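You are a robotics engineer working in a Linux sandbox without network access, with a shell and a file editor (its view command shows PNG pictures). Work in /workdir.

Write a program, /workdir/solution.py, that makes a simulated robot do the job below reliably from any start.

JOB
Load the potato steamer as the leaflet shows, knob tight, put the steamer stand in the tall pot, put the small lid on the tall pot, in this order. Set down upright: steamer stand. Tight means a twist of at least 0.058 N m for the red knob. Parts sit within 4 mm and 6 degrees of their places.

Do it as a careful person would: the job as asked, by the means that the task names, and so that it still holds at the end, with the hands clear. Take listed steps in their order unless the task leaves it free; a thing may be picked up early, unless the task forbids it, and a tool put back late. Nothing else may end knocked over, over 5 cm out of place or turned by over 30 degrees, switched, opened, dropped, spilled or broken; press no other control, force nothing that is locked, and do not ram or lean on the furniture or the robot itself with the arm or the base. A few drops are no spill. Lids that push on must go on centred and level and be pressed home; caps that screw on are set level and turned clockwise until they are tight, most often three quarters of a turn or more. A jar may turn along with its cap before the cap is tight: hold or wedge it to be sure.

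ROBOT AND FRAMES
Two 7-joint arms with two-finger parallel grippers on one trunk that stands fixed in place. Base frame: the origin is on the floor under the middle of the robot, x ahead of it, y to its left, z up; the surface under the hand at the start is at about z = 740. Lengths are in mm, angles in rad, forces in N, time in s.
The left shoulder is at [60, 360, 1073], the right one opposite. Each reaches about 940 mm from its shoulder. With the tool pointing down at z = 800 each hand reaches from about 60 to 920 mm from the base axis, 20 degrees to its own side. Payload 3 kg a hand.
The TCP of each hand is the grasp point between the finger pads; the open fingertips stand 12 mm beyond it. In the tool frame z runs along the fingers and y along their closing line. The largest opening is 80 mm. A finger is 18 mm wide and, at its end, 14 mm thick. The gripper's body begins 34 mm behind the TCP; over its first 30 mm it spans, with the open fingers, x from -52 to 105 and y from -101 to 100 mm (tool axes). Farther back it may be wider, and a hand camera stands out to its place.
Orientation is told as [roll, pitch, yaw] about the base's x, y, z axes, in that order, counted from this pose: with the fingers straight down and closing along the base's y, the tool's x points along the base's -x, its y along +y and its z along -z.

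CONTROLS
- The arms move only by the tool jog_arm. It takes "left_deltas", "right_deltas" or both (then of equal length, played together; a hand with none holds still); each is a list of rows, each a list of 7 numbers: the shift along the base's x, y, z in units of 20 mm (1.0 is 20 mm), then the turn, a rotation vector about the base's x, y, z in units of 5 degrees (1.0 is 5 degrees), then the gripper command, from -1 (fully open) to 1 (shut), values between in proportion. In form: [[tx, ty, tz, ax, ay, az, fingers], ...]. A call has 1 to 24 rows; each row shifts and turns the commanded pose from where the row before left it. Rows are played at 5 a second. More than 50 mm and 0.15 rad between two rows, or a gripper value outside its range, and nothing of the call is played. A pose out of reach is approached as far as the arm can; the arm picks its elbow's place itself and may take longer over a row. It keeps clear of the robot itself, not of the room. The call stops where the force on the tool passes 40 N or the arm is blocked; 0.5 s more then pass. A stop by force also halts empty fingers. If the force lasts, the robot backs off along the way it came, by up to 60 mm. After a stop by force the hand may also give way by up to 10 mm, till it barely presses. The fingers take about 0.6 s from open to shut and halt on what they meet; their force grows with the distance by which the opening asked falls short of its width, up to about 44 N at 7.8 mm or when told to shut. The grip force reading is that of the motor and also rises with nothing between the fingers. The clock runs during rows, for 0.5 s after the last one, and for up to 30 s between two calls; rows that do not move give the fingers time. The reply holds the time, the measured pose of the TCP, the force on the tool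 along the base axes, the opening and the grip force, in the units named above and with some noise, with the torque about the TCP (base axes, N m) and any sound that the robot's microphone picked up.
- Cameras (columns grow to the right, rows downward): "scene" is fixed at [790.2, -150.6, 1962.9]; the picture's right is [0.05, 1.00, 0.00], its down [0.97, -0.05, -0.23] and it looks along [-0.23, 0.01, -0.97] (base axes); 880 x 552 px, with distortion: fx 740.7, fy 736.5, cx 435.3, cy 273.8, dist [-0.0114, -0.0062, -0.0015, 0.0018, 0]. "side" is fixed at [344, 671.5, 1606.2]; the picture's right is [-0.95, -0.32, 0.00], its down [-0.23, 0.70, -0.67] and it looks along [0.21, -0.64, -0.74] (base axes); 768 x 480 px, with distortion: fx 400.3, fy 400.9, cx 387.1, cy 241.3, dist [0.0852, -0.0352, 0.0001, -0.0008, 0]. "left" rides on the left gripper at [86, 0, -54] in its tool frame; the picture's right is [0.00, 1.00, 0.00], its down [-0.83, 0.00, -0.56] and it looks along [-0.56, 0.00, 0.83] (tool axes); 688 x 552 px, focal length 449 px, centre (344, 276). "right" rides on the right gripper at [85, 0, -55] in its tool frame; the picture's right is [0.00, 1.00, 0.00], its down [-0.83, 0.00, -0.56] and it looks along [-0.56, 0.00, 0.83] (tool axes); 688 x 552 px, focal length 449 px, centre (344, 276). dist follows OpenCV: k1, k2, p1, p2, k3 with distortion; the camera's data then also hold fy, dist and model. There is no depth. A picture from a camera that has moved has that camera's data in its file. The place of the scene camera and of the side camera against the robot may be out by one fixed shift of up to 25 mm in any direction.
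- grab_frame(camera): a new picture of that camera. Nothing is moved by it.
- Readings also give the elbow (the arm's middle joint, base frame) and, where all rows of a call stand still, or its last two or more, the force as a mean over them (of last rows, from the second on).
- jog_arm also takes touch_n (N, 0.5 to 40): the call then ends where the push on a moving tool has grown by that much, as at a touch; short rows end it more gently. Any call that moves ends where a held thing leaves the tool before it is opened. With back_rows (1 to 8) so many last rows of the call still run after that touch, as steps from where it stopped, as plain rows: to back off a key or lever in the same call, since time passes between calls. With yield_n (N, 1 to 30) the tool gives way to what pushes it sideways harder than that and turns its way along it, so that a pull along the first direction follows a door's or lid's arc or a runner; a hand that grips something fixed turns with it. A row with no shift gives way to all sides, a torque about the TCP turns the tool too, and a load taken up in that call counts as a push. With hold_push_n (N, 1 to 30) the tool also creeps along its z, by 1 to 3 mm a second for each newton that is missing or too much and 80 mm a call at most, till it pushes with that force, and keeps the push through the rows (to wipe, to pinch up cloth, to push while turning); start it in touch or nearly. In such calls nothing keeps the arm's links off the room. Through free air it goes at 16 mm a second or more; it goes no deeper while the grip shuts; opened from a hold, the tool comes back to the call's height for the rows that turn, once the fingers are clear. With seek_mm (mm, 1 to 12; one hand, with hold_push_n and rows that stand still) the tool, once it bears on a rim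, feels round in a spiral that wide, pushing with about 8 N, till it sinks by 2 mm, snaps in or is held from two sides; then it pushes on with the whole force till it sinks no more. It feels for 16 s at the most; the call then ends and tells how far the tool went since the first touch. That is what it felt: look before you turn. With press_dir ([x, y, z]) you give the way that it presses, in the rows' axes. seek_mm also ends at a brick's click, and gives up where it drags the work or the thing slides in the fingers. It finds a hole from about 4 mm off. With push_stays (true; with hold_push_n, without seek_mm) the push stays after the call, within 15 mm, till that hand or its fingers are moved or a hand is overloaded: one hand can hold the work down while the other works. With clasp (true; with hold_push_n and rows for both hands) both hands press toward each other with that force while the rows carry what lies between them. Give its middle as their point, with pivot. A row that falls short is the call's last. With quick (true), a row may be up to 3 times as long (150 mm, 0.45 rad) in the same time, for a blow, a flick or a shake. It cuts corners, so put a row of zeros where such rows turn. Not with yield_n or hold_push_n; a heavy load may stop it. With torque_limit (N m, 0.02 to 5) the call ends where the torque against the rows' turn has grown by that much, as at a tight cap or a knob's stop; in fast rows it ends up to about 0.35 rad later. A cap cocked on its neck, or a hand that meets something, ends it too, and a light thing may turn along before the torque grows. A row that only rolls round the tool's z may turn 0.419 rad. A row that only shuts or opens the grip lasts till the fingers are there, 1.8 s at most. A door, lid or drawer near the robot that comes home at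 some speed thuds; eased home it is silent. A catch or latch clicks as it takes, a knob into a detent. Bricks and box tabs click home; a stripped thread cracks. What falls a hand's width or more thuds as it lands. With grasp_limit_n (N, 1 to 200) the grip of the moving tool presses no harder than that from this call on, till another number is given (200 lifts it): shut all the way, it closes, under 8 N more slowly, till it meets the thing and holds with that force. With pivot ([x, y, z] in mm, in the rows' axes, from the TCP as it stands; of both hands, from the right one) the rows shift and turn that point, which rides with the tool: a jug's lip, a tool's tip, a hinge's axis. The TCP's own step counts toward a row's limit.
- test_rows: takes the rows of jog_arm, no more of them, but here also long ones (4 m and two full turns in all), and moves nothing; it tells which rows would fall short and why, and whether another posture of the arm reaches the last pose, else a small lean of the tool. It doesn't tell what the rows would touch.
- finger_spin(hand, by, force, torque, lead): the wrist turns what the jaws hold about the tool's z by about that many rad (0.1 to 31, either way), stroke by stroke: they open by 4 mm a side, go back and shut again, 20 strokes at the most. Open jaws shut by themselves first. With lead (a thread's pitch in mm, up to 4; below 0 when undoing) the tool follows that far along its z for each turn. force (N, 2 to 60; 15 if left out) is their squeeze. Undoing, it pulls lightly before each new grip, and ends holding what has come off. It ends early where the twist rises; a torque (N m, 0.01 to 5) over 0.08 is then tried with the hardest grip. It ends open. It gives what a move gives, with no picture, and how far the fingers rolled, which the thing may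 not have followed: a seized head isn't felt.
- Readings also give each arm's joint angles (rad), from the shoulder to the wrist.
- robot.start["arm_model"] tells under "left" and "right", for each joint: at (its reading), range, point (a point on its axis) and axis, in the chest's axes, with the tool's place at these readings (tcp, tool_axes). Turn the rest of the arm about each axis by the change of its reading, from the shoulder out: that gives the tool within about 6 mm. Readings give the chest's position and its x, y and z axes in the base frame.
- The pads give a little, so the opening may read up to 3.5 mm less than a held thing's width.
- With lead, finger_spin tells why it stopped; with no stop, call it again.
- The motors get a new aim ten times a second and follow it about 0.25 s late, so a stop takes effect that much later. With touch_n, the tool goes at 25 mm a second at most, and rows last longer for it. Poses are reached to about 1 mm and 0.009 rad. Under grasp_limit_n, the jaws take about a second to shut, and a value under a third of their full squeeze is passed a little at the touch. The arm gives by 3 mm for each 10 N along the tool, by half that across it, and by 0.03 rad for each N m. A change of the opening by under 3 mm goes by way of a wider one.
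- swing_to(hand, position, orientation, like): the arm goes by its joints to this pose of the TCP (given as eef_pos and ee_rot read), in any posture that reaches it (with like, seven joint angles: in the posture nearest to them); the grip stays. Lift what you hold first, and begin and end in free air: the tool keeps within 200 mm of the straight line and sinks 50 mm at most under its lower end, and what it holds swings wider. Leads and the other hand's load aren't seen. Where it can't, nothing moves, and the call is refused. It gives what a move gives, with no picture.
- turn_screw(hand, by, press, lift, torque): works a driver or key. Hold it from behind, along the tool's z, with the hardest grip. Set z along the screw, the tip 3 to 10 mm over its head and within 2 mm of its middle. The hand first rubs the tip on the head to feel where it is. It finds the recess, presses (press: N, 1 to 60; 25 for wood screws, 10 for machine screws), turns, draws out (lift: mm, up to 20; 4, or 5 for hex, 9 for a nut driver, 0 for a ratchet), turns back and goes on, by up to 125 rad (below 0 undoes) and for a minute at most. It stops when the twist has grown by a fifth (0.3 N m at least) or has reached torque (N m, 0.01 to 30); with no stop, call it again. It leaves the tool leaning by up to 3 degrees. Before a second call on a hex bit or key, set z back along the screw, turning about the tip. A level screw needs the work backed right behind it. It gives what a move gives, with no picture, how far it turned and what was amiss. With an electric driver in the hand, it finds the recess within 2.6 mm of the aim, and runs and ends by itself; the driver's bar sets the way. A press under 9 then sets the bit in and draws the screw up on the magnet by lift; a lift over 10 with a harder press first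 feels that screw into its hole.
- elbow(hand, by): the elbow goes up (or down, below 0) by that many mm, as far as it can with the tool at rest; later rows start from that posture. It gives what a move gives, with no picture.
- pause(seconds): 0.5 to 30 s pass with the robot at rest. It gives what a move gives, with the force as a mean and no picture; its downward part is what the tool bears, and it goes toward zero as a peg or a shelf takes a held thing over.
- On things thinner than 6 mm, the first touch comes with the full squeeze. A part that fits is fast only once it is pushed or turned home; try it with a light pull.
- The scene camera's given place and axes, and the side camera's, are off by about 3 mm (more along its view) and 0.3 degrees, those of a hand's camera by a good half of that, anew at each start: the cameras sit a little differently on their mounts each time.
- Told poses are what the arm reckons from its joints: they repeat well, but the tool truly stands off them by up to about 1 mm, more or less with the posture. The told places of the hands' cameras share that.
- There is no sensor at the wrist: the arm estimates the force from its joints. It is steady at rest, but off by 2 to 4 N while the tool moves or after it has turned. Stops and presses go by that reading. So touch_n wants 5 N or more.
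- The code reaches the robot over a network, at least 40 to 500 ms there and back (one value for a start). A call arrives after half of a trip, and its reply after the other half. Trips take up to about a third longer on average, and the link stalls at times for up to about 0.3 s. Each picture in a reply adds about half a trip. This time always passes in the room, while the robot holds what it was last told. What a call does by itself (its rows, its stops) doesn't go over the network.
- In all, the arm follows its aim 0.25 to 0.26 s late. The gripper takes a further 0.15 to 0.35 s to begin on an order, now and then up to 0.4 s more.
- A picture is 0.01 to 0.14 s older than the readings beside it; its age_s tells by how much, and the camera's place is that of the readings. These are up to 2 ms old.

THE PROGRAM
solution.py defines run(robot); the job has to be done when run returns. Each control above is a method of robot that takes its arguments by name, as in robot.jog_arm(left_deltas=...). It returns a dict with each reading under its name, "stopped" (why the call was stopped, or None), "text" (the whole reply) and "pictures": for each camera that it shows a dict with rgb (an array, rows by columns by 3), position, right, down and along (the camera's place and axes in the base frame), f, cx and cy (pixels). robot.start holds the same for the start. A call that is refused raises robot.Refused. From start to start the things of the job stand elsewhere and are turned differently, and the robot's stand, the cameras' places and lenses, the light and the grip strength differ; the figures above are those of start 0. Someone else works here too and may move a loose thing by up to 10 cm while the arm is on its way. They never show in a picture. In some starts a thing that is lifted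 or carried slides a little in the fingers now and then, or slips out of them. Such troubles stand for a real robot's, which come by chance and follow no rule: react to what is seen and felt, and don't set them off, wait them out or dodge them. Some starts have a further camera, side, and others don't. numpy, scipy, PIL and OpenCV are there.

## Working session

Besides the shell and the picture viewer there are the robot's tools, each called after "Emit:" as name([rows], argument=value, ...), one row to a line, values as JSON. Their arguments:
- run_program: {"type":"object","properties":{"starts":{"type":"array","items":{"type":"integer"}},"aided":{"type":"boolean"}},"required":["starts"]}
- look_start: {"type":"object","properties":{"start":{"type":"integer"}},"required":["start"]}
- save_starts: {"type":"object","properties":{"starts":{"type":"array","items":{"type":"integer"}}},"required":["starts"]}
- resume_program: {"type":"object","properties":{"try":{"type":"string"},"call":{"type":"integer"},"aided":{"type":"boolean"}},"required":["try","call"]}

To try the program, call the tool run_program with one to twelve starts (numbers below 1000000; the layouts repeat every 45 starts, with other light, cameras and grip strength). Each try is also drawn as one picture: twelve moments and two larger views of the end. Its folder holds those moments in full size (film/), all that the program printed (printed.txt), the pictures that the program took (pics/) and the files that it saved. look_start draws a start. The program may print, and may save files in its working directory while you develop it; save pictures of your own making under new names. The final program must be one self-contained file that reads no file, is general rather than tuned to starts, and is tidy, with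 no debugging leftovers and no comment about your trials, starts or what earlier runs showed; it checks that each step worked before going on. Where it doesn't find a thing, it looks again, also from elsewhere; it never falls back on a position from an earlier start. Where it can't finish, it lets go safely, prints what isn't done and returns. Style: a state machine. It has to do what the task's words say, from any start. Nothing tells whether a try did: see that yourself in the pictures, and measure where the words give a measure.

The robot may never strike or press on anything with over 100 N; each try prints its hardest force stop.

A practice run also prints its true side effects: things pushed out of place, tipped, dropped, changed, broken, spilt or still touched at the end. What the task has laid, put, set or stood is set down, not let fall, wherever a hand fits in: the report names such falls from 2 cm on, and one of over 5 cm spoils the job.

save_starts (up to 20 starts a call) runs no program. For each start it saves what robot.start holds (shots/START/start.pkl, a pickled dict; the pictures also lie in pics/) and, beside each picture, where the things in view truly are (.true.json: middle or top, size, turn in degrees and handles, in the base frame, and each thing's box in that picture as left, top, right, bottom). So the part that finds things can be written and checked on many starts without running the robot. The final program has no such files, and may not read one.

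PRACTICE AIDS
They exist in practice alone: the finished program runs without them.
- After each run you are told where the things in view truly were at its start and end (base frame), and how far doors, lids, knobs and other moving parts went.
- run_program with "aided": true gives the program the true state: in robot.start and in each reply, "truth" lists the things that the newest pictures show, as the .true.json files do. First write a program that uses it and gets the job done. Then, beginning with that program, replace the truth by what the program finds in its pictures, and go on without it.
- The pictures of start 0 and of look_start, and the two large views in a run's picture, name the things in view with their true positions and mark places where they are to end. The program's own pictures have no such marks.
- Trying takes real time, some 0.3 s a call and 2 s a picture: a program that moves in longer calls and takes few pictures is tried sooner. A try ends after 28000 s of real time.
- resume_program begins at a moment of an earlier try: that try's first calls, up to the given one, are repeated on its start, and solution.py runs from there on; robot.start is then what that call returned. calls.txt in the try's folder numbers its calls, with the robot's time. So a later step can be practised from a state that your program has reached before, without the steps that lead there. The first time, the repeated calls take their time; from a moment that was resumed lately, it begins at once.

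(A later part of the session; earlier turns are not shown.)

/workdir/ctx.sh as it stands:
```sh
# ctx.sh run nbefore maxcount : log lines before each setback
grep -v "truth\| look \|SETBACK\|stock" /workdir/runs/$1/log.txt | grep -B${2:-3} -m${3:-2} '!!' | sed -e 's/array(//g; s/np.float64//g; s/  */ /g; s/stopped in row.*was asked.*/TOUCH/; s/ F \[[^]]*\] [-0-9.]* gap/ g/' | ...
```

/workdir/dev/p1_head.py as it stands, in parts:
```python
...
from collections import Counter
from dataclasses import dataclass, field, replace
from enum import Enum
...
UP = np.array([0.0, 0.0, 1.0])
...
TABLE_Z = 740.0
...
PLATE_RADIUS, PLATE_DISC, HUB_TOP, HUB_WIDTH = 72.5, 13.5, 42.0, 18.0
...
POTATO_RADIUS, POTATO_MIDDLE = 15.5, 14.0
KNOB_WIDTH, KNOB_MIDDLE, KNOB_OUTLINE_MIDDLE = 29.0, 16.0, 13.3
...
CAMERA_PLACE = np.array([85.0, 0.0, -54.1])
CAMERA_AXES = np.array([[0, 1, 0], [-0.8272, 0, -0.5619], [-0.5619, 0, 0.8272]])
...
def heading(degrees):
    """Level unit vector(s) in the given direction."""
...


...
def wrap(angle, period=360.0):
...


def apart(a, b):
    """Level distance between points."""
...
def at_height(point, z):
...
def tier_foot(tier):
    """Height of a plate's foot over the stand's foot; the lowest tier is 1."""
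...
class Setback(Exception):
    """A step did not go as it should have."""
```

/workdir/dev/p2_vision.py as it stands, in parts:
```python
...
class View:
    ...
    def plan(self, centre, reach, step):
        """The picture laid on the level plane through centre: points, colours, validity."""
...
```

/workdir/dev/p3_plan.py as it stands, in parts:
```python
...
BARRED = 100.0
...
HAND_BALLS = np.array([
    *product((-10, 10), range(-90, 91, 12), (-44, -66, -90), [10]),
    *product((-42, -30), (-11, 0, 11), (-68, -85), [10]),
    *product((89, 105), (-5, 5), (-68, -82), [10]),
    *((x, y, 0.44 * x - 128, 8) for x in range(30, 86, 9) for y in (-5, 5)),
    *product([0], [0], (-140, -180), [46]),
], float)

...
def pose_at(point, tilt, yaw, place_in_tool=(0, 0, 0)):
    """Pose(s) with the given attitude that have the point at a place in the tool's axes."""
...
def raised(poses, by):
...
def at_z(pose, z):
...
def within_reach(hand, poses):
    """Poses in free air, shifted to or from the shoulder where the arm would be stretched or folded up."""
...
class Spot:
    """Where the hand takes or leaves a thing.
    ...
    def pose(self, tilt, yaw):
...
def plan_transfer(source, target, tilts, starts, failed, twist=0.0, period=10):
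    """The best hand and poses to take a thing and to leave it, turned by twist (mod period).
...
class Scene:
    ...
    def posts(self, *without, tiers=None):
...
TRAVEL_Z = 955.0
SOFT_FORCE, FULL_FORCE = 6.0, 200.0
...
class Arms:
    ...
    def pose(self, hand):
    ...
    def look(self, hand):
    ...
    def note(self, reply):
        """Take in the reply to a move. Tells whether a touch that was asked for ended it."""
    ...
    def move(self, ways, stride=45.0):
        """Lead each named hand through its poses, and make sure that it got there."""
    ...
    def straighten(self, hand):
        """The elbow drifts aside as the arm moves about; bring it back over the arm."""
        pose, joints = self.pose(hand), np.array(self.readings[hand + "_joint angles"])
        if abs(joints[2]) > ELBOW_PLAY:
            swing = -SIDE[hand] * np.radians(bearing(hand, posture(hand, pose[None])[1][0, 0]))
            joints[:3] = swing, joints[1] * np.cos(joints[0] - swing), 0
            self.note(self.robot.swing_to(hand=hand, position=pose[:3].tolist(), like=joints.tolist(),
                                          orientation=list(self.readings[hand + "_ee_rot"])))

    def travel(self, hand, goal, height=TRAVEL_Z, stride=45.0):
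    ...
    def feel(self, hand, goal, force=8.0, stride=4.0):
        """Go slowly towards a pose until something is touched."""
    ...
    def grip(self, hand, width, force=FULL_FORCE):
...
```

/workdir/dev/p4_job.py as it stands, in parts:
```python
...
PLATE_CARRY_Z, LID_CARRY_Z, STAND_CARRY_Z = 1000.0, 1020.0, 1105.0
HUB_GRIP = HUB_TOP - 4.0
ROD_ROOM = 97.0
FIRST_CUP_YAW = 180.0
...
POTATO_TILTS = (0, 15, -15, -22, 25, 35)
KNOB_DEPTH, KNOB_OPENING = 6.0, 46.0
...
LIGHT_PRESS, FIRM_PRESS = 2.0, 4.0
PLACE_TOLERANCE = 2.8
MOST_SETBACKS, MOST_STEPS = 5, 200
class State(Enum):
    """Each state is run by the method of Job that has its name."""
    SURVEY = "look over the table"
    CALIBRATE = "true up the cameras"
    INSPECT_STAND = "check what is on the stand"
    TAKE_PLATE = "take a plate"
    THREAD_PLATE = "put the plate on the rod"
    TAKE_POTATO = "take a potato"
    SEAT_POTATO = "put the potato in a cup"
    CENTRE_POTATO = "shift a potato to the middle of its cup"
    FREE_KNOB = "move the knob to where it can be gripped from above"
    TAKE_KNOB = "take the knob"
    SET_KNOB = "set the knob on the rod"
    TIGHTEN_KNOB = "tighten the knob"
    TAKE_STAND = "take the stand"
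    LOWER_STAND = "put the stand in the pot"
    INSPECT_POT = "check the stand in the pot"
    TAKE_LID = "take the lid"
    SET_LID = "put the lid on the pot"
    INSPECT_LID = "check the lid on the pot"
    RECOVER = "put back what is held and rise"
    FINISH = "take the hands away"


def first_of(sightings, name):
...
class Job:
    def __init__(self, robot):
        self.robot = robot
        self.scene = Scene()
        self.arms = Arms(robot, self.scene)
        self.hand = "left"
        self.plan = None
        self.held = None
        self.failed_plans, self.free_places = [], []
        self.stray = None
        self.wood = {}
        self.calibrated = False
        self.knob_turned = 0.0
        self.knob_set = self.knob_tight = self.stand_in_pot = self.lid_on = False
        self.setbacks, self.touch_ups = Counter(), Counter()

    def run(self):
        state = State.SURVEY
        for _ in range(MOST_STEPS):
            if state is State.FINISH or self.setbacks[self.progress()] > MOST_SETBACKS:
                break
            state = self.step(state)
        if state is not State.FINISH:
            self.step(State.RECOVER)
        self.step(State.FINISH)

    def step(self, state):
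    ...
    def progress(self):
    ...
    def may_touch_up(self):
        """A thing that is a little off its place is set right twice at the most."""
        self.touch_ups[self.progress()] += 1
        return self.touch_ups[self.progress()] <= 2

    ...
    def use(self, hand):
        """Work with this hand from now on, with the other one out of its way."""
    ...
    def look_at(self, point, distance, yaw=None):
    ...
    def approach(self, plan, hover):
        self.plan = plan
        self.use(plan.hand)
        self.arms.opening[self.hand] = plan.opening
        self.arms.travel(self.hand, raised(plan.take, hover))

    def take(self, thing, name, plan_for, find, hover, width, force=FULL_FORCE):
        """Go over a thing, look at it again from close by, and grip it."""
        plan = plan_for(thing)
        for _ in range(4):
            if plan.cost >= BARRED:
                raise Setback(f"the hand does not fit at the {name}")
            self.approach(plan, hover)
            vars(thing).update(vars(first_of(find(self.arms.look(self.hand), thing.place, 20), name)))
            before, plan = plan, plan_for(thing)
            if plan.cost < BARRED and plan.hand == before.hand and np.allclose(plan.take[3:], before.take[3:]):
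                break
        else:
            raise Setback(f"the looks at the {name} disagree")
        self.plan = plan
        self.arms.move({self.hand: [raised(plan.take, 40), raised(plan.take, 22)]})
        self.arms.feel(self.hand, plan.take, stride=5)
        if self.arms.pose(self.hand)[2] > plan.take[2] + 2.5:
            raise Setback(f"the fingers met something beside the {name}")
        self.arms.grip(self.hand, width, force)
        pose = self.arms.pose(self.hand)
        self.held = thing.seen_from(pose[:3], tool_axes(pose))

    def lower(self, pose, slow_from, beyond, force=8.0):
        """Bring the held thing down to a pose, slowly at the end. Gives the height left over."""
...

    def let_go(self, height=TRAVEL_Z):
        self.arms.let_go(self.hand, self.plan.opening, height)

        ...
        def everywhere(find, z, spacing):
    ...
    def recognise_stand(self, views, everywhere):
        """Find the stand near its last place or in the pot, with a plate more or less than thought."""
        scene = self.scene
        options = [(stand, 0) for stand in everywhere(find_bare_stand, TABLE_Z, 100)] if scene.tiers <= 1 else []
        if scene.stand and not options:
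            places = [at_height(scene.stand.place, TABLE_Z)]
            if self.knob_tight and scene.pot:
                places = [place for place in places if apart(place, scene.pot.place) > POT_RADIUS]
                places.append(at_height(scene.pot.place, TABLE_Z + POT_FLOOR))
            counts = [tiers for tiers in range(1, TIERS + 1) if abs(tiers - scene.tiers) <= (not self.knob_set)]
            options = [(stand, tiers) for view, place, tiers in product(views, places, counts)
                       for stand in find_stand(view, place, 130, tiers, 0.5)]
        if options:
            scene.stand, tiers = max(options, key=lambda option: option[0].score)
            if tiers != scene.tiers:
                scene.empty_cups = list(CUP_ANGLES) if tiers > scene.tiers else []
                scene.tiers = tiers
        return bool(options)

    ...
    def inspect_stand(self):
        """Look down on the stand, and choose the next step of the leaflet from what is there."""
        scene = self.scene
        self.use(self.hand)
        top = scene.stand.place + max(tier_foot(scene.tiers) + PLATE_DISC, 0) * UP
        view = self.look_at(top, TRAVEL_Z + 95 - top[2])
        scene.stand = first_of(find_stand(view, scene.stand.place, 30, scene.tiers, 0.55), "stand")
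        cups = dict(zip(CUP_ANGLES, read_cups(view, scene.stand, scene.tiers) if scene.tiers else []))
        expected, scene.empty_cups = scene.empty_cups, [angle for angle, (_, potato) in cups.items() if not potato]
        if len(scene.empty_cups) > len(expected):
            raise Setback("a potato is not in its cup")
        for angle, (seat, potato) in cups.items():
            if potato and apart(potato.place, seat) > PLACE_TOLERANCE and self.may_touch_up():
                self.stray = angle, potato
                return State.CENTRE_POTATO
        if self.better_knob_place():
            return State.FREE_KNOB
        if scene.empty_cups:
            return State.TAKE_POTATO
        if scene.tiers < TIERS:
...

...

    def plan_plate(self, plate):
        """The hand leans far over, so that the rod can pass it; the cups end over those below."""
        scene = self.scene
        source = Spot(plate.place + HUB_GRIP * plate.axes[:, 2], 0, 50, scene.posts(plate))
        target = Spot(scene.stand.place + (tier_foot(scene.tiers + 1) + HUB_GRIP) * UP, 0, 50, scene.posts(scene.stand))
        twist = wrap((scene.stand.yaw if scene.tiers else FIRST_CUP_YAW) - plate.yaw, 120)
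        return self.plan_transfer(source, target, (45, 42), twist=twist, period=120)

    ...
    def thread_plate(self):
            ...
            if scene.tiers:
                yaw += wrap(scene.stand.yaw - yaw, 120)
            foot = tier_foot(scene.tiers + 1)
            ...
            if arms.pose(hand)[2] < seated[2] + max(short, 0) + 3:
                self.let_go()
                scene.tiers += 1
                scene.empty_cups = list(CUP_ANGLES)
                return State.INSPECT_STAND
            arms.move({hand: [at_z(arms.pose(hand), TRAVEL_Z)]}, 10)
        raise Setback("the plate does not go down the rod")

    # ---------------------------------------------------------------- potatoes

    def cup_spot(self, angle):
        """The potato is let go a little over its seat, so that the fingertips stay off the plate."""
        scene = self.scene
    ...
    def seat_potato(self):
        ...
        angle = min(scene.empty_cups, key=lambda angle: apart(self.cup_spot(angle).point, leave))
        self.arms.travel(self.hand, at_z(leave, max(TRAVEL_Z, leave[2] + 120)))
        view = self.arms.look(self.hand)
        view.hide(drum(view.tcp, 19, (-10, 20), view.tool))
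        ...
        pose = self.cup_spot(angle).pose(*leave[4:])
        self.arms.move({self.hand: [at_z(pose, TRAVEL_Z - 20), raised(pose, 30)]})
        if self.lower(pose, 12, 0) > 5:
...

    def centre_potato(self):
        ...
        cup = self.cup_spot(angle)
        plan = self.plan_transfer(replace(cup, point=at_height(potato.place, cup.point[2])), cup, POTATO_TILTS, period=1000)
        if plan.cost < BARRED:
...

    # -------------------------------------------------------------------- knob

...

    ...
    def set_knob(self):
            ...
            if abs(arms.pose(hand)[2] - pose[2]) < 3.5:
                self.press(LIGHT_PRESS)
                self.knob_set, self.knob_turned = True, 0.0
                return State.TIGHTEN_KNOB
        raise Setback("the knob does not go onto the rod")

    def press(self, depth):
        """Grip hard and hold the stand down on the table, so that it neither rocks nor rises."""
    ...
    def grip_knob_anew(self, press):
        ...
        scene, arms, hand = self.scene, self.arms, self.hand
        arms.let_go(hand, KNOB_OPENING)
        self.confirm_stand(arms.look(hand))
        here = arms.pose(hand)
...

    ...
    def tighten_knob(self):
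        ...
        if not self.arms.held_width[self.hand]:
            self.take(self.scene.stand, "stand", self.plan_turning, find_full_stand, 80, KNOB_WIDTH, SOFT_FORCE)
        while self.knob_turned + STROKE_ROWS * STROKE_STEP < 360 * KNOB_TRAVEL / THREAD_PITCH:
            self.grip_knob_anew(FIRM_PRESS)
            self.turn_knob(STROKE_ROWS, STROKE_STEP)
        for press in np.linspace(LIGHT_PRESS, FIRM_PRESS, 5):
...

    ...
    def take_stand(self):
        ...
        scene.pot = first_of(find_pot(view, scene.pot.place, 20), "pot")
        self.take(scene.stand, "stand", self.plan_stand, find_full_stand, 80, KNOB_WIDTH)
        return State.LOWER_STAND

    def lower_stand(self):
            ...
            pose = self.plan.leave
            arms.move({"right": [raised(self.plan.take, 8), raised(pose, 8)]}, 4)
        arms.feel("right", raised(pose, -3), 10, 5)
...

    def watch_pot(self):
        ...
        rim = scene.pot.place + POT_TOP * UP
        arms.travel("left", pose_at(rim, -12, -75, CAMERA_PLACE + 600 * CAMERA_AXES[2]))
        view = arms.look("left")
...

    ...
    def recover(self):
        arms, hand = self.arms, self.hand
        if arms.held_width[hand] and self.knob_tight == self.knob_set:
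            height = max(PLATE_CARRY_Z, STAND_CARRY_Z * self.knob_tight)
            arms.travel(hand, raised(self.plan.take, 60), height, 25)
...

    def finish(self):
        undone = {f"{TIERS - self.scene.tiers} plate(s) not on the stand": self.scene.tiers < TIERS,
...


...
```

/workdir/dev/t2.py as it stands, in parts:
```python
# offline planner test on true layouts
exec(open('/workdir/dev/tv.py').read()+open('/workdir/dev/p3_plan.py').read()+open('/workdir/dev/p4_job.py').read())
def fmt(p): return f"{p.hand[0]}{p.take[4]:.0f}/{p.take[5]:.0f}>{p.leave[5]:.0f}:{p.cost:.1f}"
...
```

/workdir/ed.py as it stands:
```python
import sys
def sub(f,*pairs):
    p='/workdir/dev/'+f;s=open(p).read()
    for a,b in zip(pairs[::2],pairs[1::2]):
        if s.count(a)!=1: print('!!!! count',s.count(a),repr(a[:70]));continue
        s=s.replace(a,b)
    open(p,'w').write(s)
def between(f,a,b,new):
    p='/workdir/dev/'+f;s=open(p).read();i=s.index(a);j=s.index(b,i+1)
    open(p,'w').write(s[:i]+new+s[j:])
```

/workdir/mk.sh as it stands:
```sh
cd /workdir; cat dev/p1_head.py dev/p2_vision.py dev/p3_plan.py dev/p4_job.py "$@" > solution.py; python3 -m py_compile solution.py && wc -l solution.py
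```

```bash
cd /workdir && grep -l "slipped\|left the" runs/*/log.txt; cat > /tmp/a.py <<'EOF'
import sys; sys.path.insert(0,'/workdir')
from ed import *
sub('p3_plan.py','''    *product((-10, 10), range(-90, 91, 12), (-44, -66, -90), [10]),
''','''    *((side * (10 + belly * (1 - abs(y) / 110)), y, z, 10)
      for side, y, (z, belly) in product((-1, 1), range(-90, 91, 12), ((-44, 0), (-66, 6), (-90, 12)))),
''','''    *product([0], [0], (-140, -180), [46]),
''','''    *((x, y, -108, 10) for x, y, _ in 36 * heading(np.arange(0, 360, 20))),
    *product([0], [0], (-140, -180), [46]),
''','''            self.note(self.robot.swing_to(hand=hand, position=pose[:3].tolist(), like=joints.tolist(),
                                          orientation=list(self.readings[hand + "_ee_rot"])))
''','''            with suppress(self.robot.Refused):
                self.note(self.robot.swing_to(hand=hand, position=pose[:3].tolist(), like=joints.tolist(),
                                              orientation=list(self.readings[hand + "_ee_rot"])))
''')
sub('p1_head.py','from dataclasses','from contextlib import suppress\nfrom dataclasses')
sub('p4_job.py','''            vars(thing).update(vars(first_of(find(self.arms.look(self.hand), thing.place, 20), name)))
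''','''            from_close_by = find(self.arms.look(self.hand), thing.place, 20)
            sightings = from_close_by or find(self.look_at(plan.take[:3], 280), thing.place, 20)
            vars(thing).update(vars(first_of(sightings, name)))
''','''        self.plan = plan
        self.arms.move({self.hand: [raised(plan.take, 40)''','''        self.plan = plan
        if not from_close_by:
            self.approach(plan, hover)
        self.arms.move({self.hand: [raised(plan.take, 40)''',
'''"""Go over a thing, look at it again from close by, and grip it."""''','''"""Go over a thing, look at it again from close by or, if it is hidden there, from above, and grip it."""''',
'''        self.arms.travel(self.hand, at_z(leave, max(TRAVEL_Z, leave[2] + 120)))
''','''        lookout = pose_at(at_height(leave, max(TRAVEL_Z, leave[2] + 120)), max(leave[4], 0), leave[5])
        self.arms.travel(self.hand, within_reach(self.hand, lookout))
''','''[at_z(pose, TRAVEL_Z - 20), raised(pose, 30)]''','''[at_z(pose, TRAVEL_Z - 10), raised(pose, 30)]''',
'''        options = [(stand, 0) for stand in everywhere(find_bare_stand, TABLE_Z, 100)] if scene.tiers <= 1 else []
        if scene.stand and not options:
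''','''        options = []
        if scene.stand and self.calibrated:
''','''        if options:
            scene.stand, tiers = max''','''        if not options and scene.tiers <= 1:
            options = [(stand, 0) for stand in everywhere(find_bare_stand, TABLE_Z, 100)]
        if options:
            scene.stand, tiers = max''',
'''arms.travel("left", pose_at(rim, -12, -75, CAMERA_PLACE + 600 * CAMERA_AXES[2]))''','''arms.travel("left", within_reach("left", pose_at(rim, -12, -75, CAMERA_PLACE + 600 * CAMERA_AXES[2])))''',
'''find_full_stand, 80, KNOB_WIDTH)
        return State.LOWER_STAND''','''find_full_stand, 80, KNOB_WIDTH, SOFT_FORCE)
        self.arms.grip("right", KNOB_WIDTH)
        self.arms.move({"right": [raised(self.plan.take, 8)]}, 2)
        return State.LOWER_STAND''',
'''[raised(self.plan.take, 8), raised(pose, 8)]}, 4)''','''[raised(pose, 8)]}, 2)''',
'''                self.press(LIGHT_PRESS)
''','''                self.press(FIRM_PRESS)
''','''                arms.let_go(hand, KNOB_OPENING)
                return np.mean''','''                self.press(LIGHT_PRESS)
                arms.let_go(hand, KNOB_OPENING)
                return np.mean''',
'''        arms, hand = self.arms, self.hand
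        if arms.held_width[hand] and self.knob_tight''','''        arms, hand = self.arms, self.hand
        self.use(hand)
        if arms.held_width[hand] and self.knob_tight''',
'''    def finish(self):''','''    def give_up(self):
        if self.arms.held_width[self.hand]:
            self.arms.feel(self.hand, at_z(self.arms.pose(self.hand), TABLE_Z), stride=5)
            self.let_go()

    def finish(self):''',
'''    FINISH = "take''','''    GIVE_UP = "set down what could not be put back"
    FINISH = "take''','''            self.step(State.RECOVER)
''','''            self.step(State.RECOVER)
            self.step(State.GIVE_UP)
''',
'''    TAKE_POTATO = "take a''','''    ALIGN_PLATE = "turn the top plate so that its cups are over those below"
    TAKE_POTATO = "take a''',
'''        for angle, (seat, potato) in cups.items():
''','''        if not scene.empty_cups and not self.knob_set and TURN_TOLERANCE < abs(self.plate_twist()) < 25 and self.may_touch_up():
            return State.ALIGN_PLATE
        for angle, (seat, potato) in cups.items():
''','PLACE_TOLERANCE = 2.8','PLACE_TOLERANCE, TURN_TOLERANCE = 2.8, 3.5',
'''is set right twice at the most."""''','''is set right a few times at the most."""''','self.touch_ups[self.progress()] <= 2','self.touch_ups[self.progress()] <= 3',
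'''        target = Spot(scene.stand.place + (tier_foot(scene.tiers + 1) + HUB_GRIP) * UP, 0, 50, scene.posts(scene.stand))
''','','''self.plan_transfer(source, target, (45, 42), twist=twist, period=120)''','''self.plan_transfer(source, self.hub_spot(scene.tiers + 1), PLATE_TILTS, twist=twist, period=120)''',
'''    def plan_plate(self''','''    def hub_spot(self, tier):
        stand = self.scene.stand
        return Spot(stand.place + (tier_foot(tier) + HUB_GRIP) * UP, 0, PLATE_OPENING, self.scene.posts(stand))

    def plate_twist(self):
        """How far the top plate has to turn to stand like the lowest one."""
        stand, lowest = self.scene.stand, self.lowest_plate
        return wrap(lowest.yaw - stand.yaw, 120) if lowest and apart(lowest.place, stand.place) < 8 else 0.0

    def plan_plate(self''','plate.axes[:, 2], 0, 50, scene','plate.axes[:, 2], 0, PLATE_OPENING, scene',
'HUB_GRIP = HUB_TOP - 4.0\n','HUB_GRIP, PLATE_OPENING, PLATE_TILTS = HUB_TOP - 4.0, 50.0, (45, 42)\n',
'yaw += wrap(scene.stand.yaw - yaw, 120)','yaw += wrap(scene.stand.yaw + self.plate_twist() - yaw, 120)',
'''                self.let_go()
                scene.tiers += 1
''','''                self.let_go()
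                if scene.tiers == 1:
                    self.lowest_plate = replace(scene.stand)
                scene.tiers += 1
''','''        raise Setback("the plate does not go down the rod")
''','''        raise Setback("the plate does not go down the rod")

    def align_plate(self):
        hub = self.hub_spot(self.scene.tiers)
        return self.nudge(self.plan_transfer(hub, hub, PLATE_TILTS, twist=self.plate_twist(), period=1000), HUB_WIDTH)
''','''        self.stray = None
''','''        self.stray = self.lowest_plate = None
''','''    def let_go(self, height=TRAVEL_Z):''','''    def nudge(self, plan, width):
        """Grip a thing on the stand softly, and shift or turn it a little without lifting it."""
        if plan.cost < BARRED:
            self.approach(plan, 30)
            if self.lower(plan.take, 15, 0) < 3:
                self.arms.grip(self.hand, width, SOFT_FORCE)
                self.arms.move({self.hand: np.linspace(plan.take, plan.leave, 6)[1:]})
            self.let_go()
        return State.INSPECT_STAND

    def let_go(self, height=TRAVEL_Z):''')
between('p4_job.py','        plan = self.plan_transfer(replace(cup, point','    # -------------------------------------------------------------------- knob','''        source = replace(cup, point=at_height(potato.place, cup.point[2]))
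        return self.nudge(self.plan_transfer(source, cup, POTATO_TILTS, period=1000), 2 * POTATO_RADIUS)

''')
EOF
python3 /tmp/a.py; sh mk.sh dev/p9_debug.py; cat dev/t2.py
```

```text
runs/012_start0/log.txt
1726 solution.py
# offline planner test on true layouts
exec(open('/workdir/dev/tv.py').read()+open('/workdir/dev/p3_plan.py').read()+open('/workdir/dev/p4_job.py').read())
def fmt(p): return f"{p.hand[0]}{p.take[4]:.0f}/{p.take[5]:.0f}>{p.leave[5]:.0f}:{p.cost:.1f}"
for s in map(int,sys.argv[1:]):
    class R: start=load(s)
    j=Job(R);sc=j.scene;T=truth(s);t0=time.time()
    def get(n,mid=None): return [Thing(at_height(t['centre'],t['foot_top_z'][0]+(mid or 0)),1,turn('z',t['yaw']+90)) for t in T if n in t['name']]
    if not(get('stand') and get('tall') and get('lid') and get('knob')): print(s,'incomplete');continue
    sc.stand,sc.pot,sc.lid,sc.knob=get('stand')[0],get('tall')[0],get('lid')[0],get('knob',16)[0];sc.plates=get('plate');sc.potatoes=get('scrub',14);sc.widen()
    o=f'{s}: K {fmt(j.plan_knob(sc.knob))}'
    if j.plan_knob(sc.knob).cost>4: o+=' F '+fmt(plan_transfer(j.knob_spot(sc.knob,1),j.knob_spot(Thing(np.array([550,300,800.]))),(0,12,-12,-22,22,32),j.starts()));sc.knob=None
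    for tier in range(3):
        if sc.plates:
            pl=min(sc.plates,key=lambda p:j.plan_plate(p).cost+apart(p.place,sc.stand.place)/100);P=j.plan_plate(pl);o+=' | P '+fmt(P);sc.plates.remove(pl)
            sc.stand.axes=turn('z',pl.yaw+P.leave[5]-P.take[5])
        sc.tiers+=1;sc.empty_cups=list(CUP_ANGLES)
        for k in range(3):
            if not sc.potatoes:break
            ps=sorted(sc.potatoes,key=lambda p:-min(j.potato_spot(p,3).costs(h,t,YAWS).min() for h,t in product(HANDS,POTATO_TILTS)));p=next((p for p in ps if j.plan_potato(p).cost<8),ps[-1]);P=j.plan_potato(p)
            o+=f' {P.hand[0]}{P.take[4]:.0f}:{P.cost:.1f}';sc.potatoes.remove(p);sc.empty_cups.remove(min(sc.empty_cups,key=lambda a:apart(j.cup_spot(a).point,P.leave)))
    print(o,'| S',fmt(j.plan_stand(sc.stand)),'L',fmt(j.plan_lid(sc.lid)),f'{time.time()-t0:.0f}s',flush=True)
```

```bash
cd /workdir && sed -i 's/fmt(plan_transfer(j.knob_spot(sc.knob,1),\(.*\),j.starts()))/fmt(j.plan_transfer(j.knob_spot(sc.knob,1),\1))/' dev/t2.py && ls shots | tr '\n' ' ' && (python3 dev/t2.py $(seq 0 14) > /tmp/o1 2>&1 & python3 dev/t2.py $(seq 15 29) > /tmp/o2 2>&1; wait); cat /tmp/o1 /tmp/o2 | python3 -c "
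import sys,re
for l in sys.stdin:
    w=l.split();print(w[0],' '.join((w[i-1] if w[i-1] in 'KFPSL' else '')+x for i,x in enumerate(w) if i and ':' in x and float(x.split(':')[1])>3),w[-1],end=' || ')"
```

```text
0 1 10 11 12 13 14 15 16 17 18 19 2 20 21 22 23 24 25 26 27 28 29 3 4 5 6 7 8 9 0: l35:3.6 10s || 1:  10s || 2: Kr0/0>0:102.7 10s || 3: r25:3.6 8s || 4:  8s || 5: Kl0/-220>-190:202.9 l35:4.9 9s || 6:  9s || 7: l-22:5.2 8s || 8: l35:4.0 9s || 9:  9s || 10: Kl0/0>0:202.6 9s || 11:  9s || 12: Kr0/-40>-30:4.2 10s || 13:  7s || 14:  9s || 15: Kr0/-70>-40:203.2 9s || 16:  10s || 17:  10s || 18:  9s || 19:  10s || 20: Kl0/0>0:101.9 Fl-12/-60>-160:4.3 10s || 21:  10s || 22: l25:3.1 9s || 23:  9s || 24: Kl0/80>30:203.1 11s || 25: Kl0/0>0:101.7 l25:3.1 10s || 26: Kl0/-110>-110:4.2 l-15:3.2 10s || 27: l35:4.4 6s || 28:  8s || 29: l35:5.0 8s || 
```

```bash
cd /workdir && grep -B6 "slipped\|left the" runs/012_start0/log.txt | grep -v truth | sed -e 's/array(//g; s/np.float64//g; s/  */ /g' | cut -c1-200 | head -12;  grep -A1 "slipped" runs/012_start0/log.txt | cut -c1-400; grep -h "   held" runs/018*/log.txt | sed 's/  */ /g' | cut -d' ' -f4- | awk '{printf "%s || ", $0}' | sed 's/\[[^]]*\] -> //g'
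```

```text
 97.6 find_potatoes [755. 21. 756.] [([755.2, 21.9, 756. ]), 0.79, (0.0), (0.0), 'err', [-1.8, -0.1]))]
 99.2 move r 2 [754.6 22.1 782.9 -0.1 -15.1 40.3] F [-0.5, 0.6, 1.8] 0.3 gap 50.0 0.1 [ 23 61 8 72 -6 33 -10] 
 100.8 feel r 5 [758.8 23.2 771.2 -0.2 -16. 39.7] F [0.8, -1.0, -1.2] -0.12 gap 50.0 0.0 [ 23 63 8 70 -6 32 -10] 
 102.8 grip r 2 [757.7 22.8 771.4 0. -15.6 39.8] F [-0.2, -0.6, 12.4] 0.05 gap 29.9 23.0 [ 23 63 8 70 -6 32 -10] 
 102.8 plan Plan(cost=(2.5846842633296196), hand='right', take=[755.1, 21.8, 761.2, 0. , -15. , 40. ]), leave=[631.8, -24.9, 789.3, 0. , -15. , 140. ]), opening=50.0)
 102.8 == SEAT_POTATO (1, 8, False, False)
 103.9 !! the thing slipped out of the fingers
 103.9 move r 18 [755.7 22.4 803.3 0.1 -15.8 39.8] F [0.4, -0.2, 1.6] -0.24 gap 14.3 0.1 [ 22 58 8 73 -6 33 -10] stopped in row 3 (right hand): the held thing left the tool; the commanded pose is now 
--
 125.3 find_potatoes [755.4 21.3 756. ] [([756.5, 21.3, 756. ]), 0.79, (0.0), (0.0), 'err', [-0.5, -1.7]))]
 126.8 move r 2 [757.2 20.7 784.7 0.3 -15.1 40.1] F [0.5, -0.9, -0.6] 0.17 gap 50.0 0.1 [ 22 61 9 71 -7 34 -10] 
 128.5 feel r 5 [758.9 22.8 770.3 -0.2 -15.5 39.6] F [0.7, 0.2, 0.4] -0.12 gap 50.0 0.0 [22 63 8 69 -7 33 -9] 
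 103.9 !! the thing slipped out of the fingers
 103.9    move r 18 [755.7  22.4 803.3   0.1 -15.8  39.8] F [0.4, -0.2, 1.6] -0.24 gap 14.3 0.1 [ 22  58   8  73  -6  33 -10] stopped in row 3 (right hand): the held thing left the tool; the commanded pose is now the measured one 
--
 131.6 !! the thing slipped out of the fingers
 131.6    move r 18 [756.7  20.8 801.5  -0.1 -15.1  39.9] F [-0.4, -1.4, 1.6] -0.29 gap 7.3 0.0 [22 59  9 73 -7 34 -9] stopped in row 3 (right hand): the held thing left the tool; the commanded pose is now the measured one 
[-27.2 -0.7 28.4] [-1.2 -0.1 0.6] 0.57 || [-28. -0.4 27.7] [ 7. -0.7 -7.1] 0.53 || [-28.2 -0.6 27.4] [ 0.1 0. -0.1] 0.55 || [-27.2 0.2 27.8] [-3.2 -0.3 2.6] 0.51 || [-25.4 -0.1 27.8] [0. 0.1 0.6] 0.5 || [-26.5 0.2 26.7] [ 0.4 -0.1 0.1] 0.64 || [-26.3 -0. 28.6] [-3.7 0.1 4.6] 0.63 || [-25.2 0. 27.5] [ 0.6 -0. -0.4] 0.63 || [-26.2 -0.3 27.2] [ 0.1 -0. -0.2] 0.56 || [-26.5 -0.6 27.1] [ 0. -0. -0.2] 0.6 || [-27.2 -0.2 27.1] [-0.5 0.1 0.8] 0.6 || [-26.5 -0. 28. ] [ 1.2 -0. -1.1] 0.58 || [-25.9 0.1 28. ] [ 0.5 0.5 -0.3] 0.61 || [-26.2 0.1 28.2] [ 0.5 0. -0.4] 0.57 || [-26.5 0.3 27.9] [ 0.3 -0. 0.1] 0.59 || [-25.5 0.1 27.1] [ 0.9 0.3 -0.4] 0.6 || [-26.2 0.4 29.3] [ 0.6 0.1 -0.1] 0.61 || [-27.1 -0.1 28.2] [-1.6 -0. 1.7] 0.52 || [-26.2 -1. 28.3] [-0.6 -0.3 1.2] 0.58 || [-27.5 -0.3 27.8] [-0.8 0.1 0.6] 0.54 || [-27.1 -0.4 28.5] [ 0.5 0. -0.4] 0.55 || [-26.6 -0.4 28.6] [ 0.9 -0.1 -0.7] 0.55 || [-25.2 -0.6 26.8] [-0.8 -0.1 0.8] 0.6 || [-26.4 0.6 28.3] [-1.5 0.1 1.1] 0.63 || [-25.8 0.8 27.6] [-1.7 0.3 0.7] 0.62 || [-26. 0.6 28.2] [-1.1 0.1 0.8] 0.62 || [-26.6 -0.1 28.5] [-2.1 -0.1 1.8] 0.66 || [-26.4 0.1 28.3] [ 0. 0.2 -0.4] 0.64 || [-26.5 0.2 27.9] [-1. 0.1 0.9] 0.6 || [-26.2 0.4 29.8] [-1.8 0.1 1.5] 0.62 || 
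```

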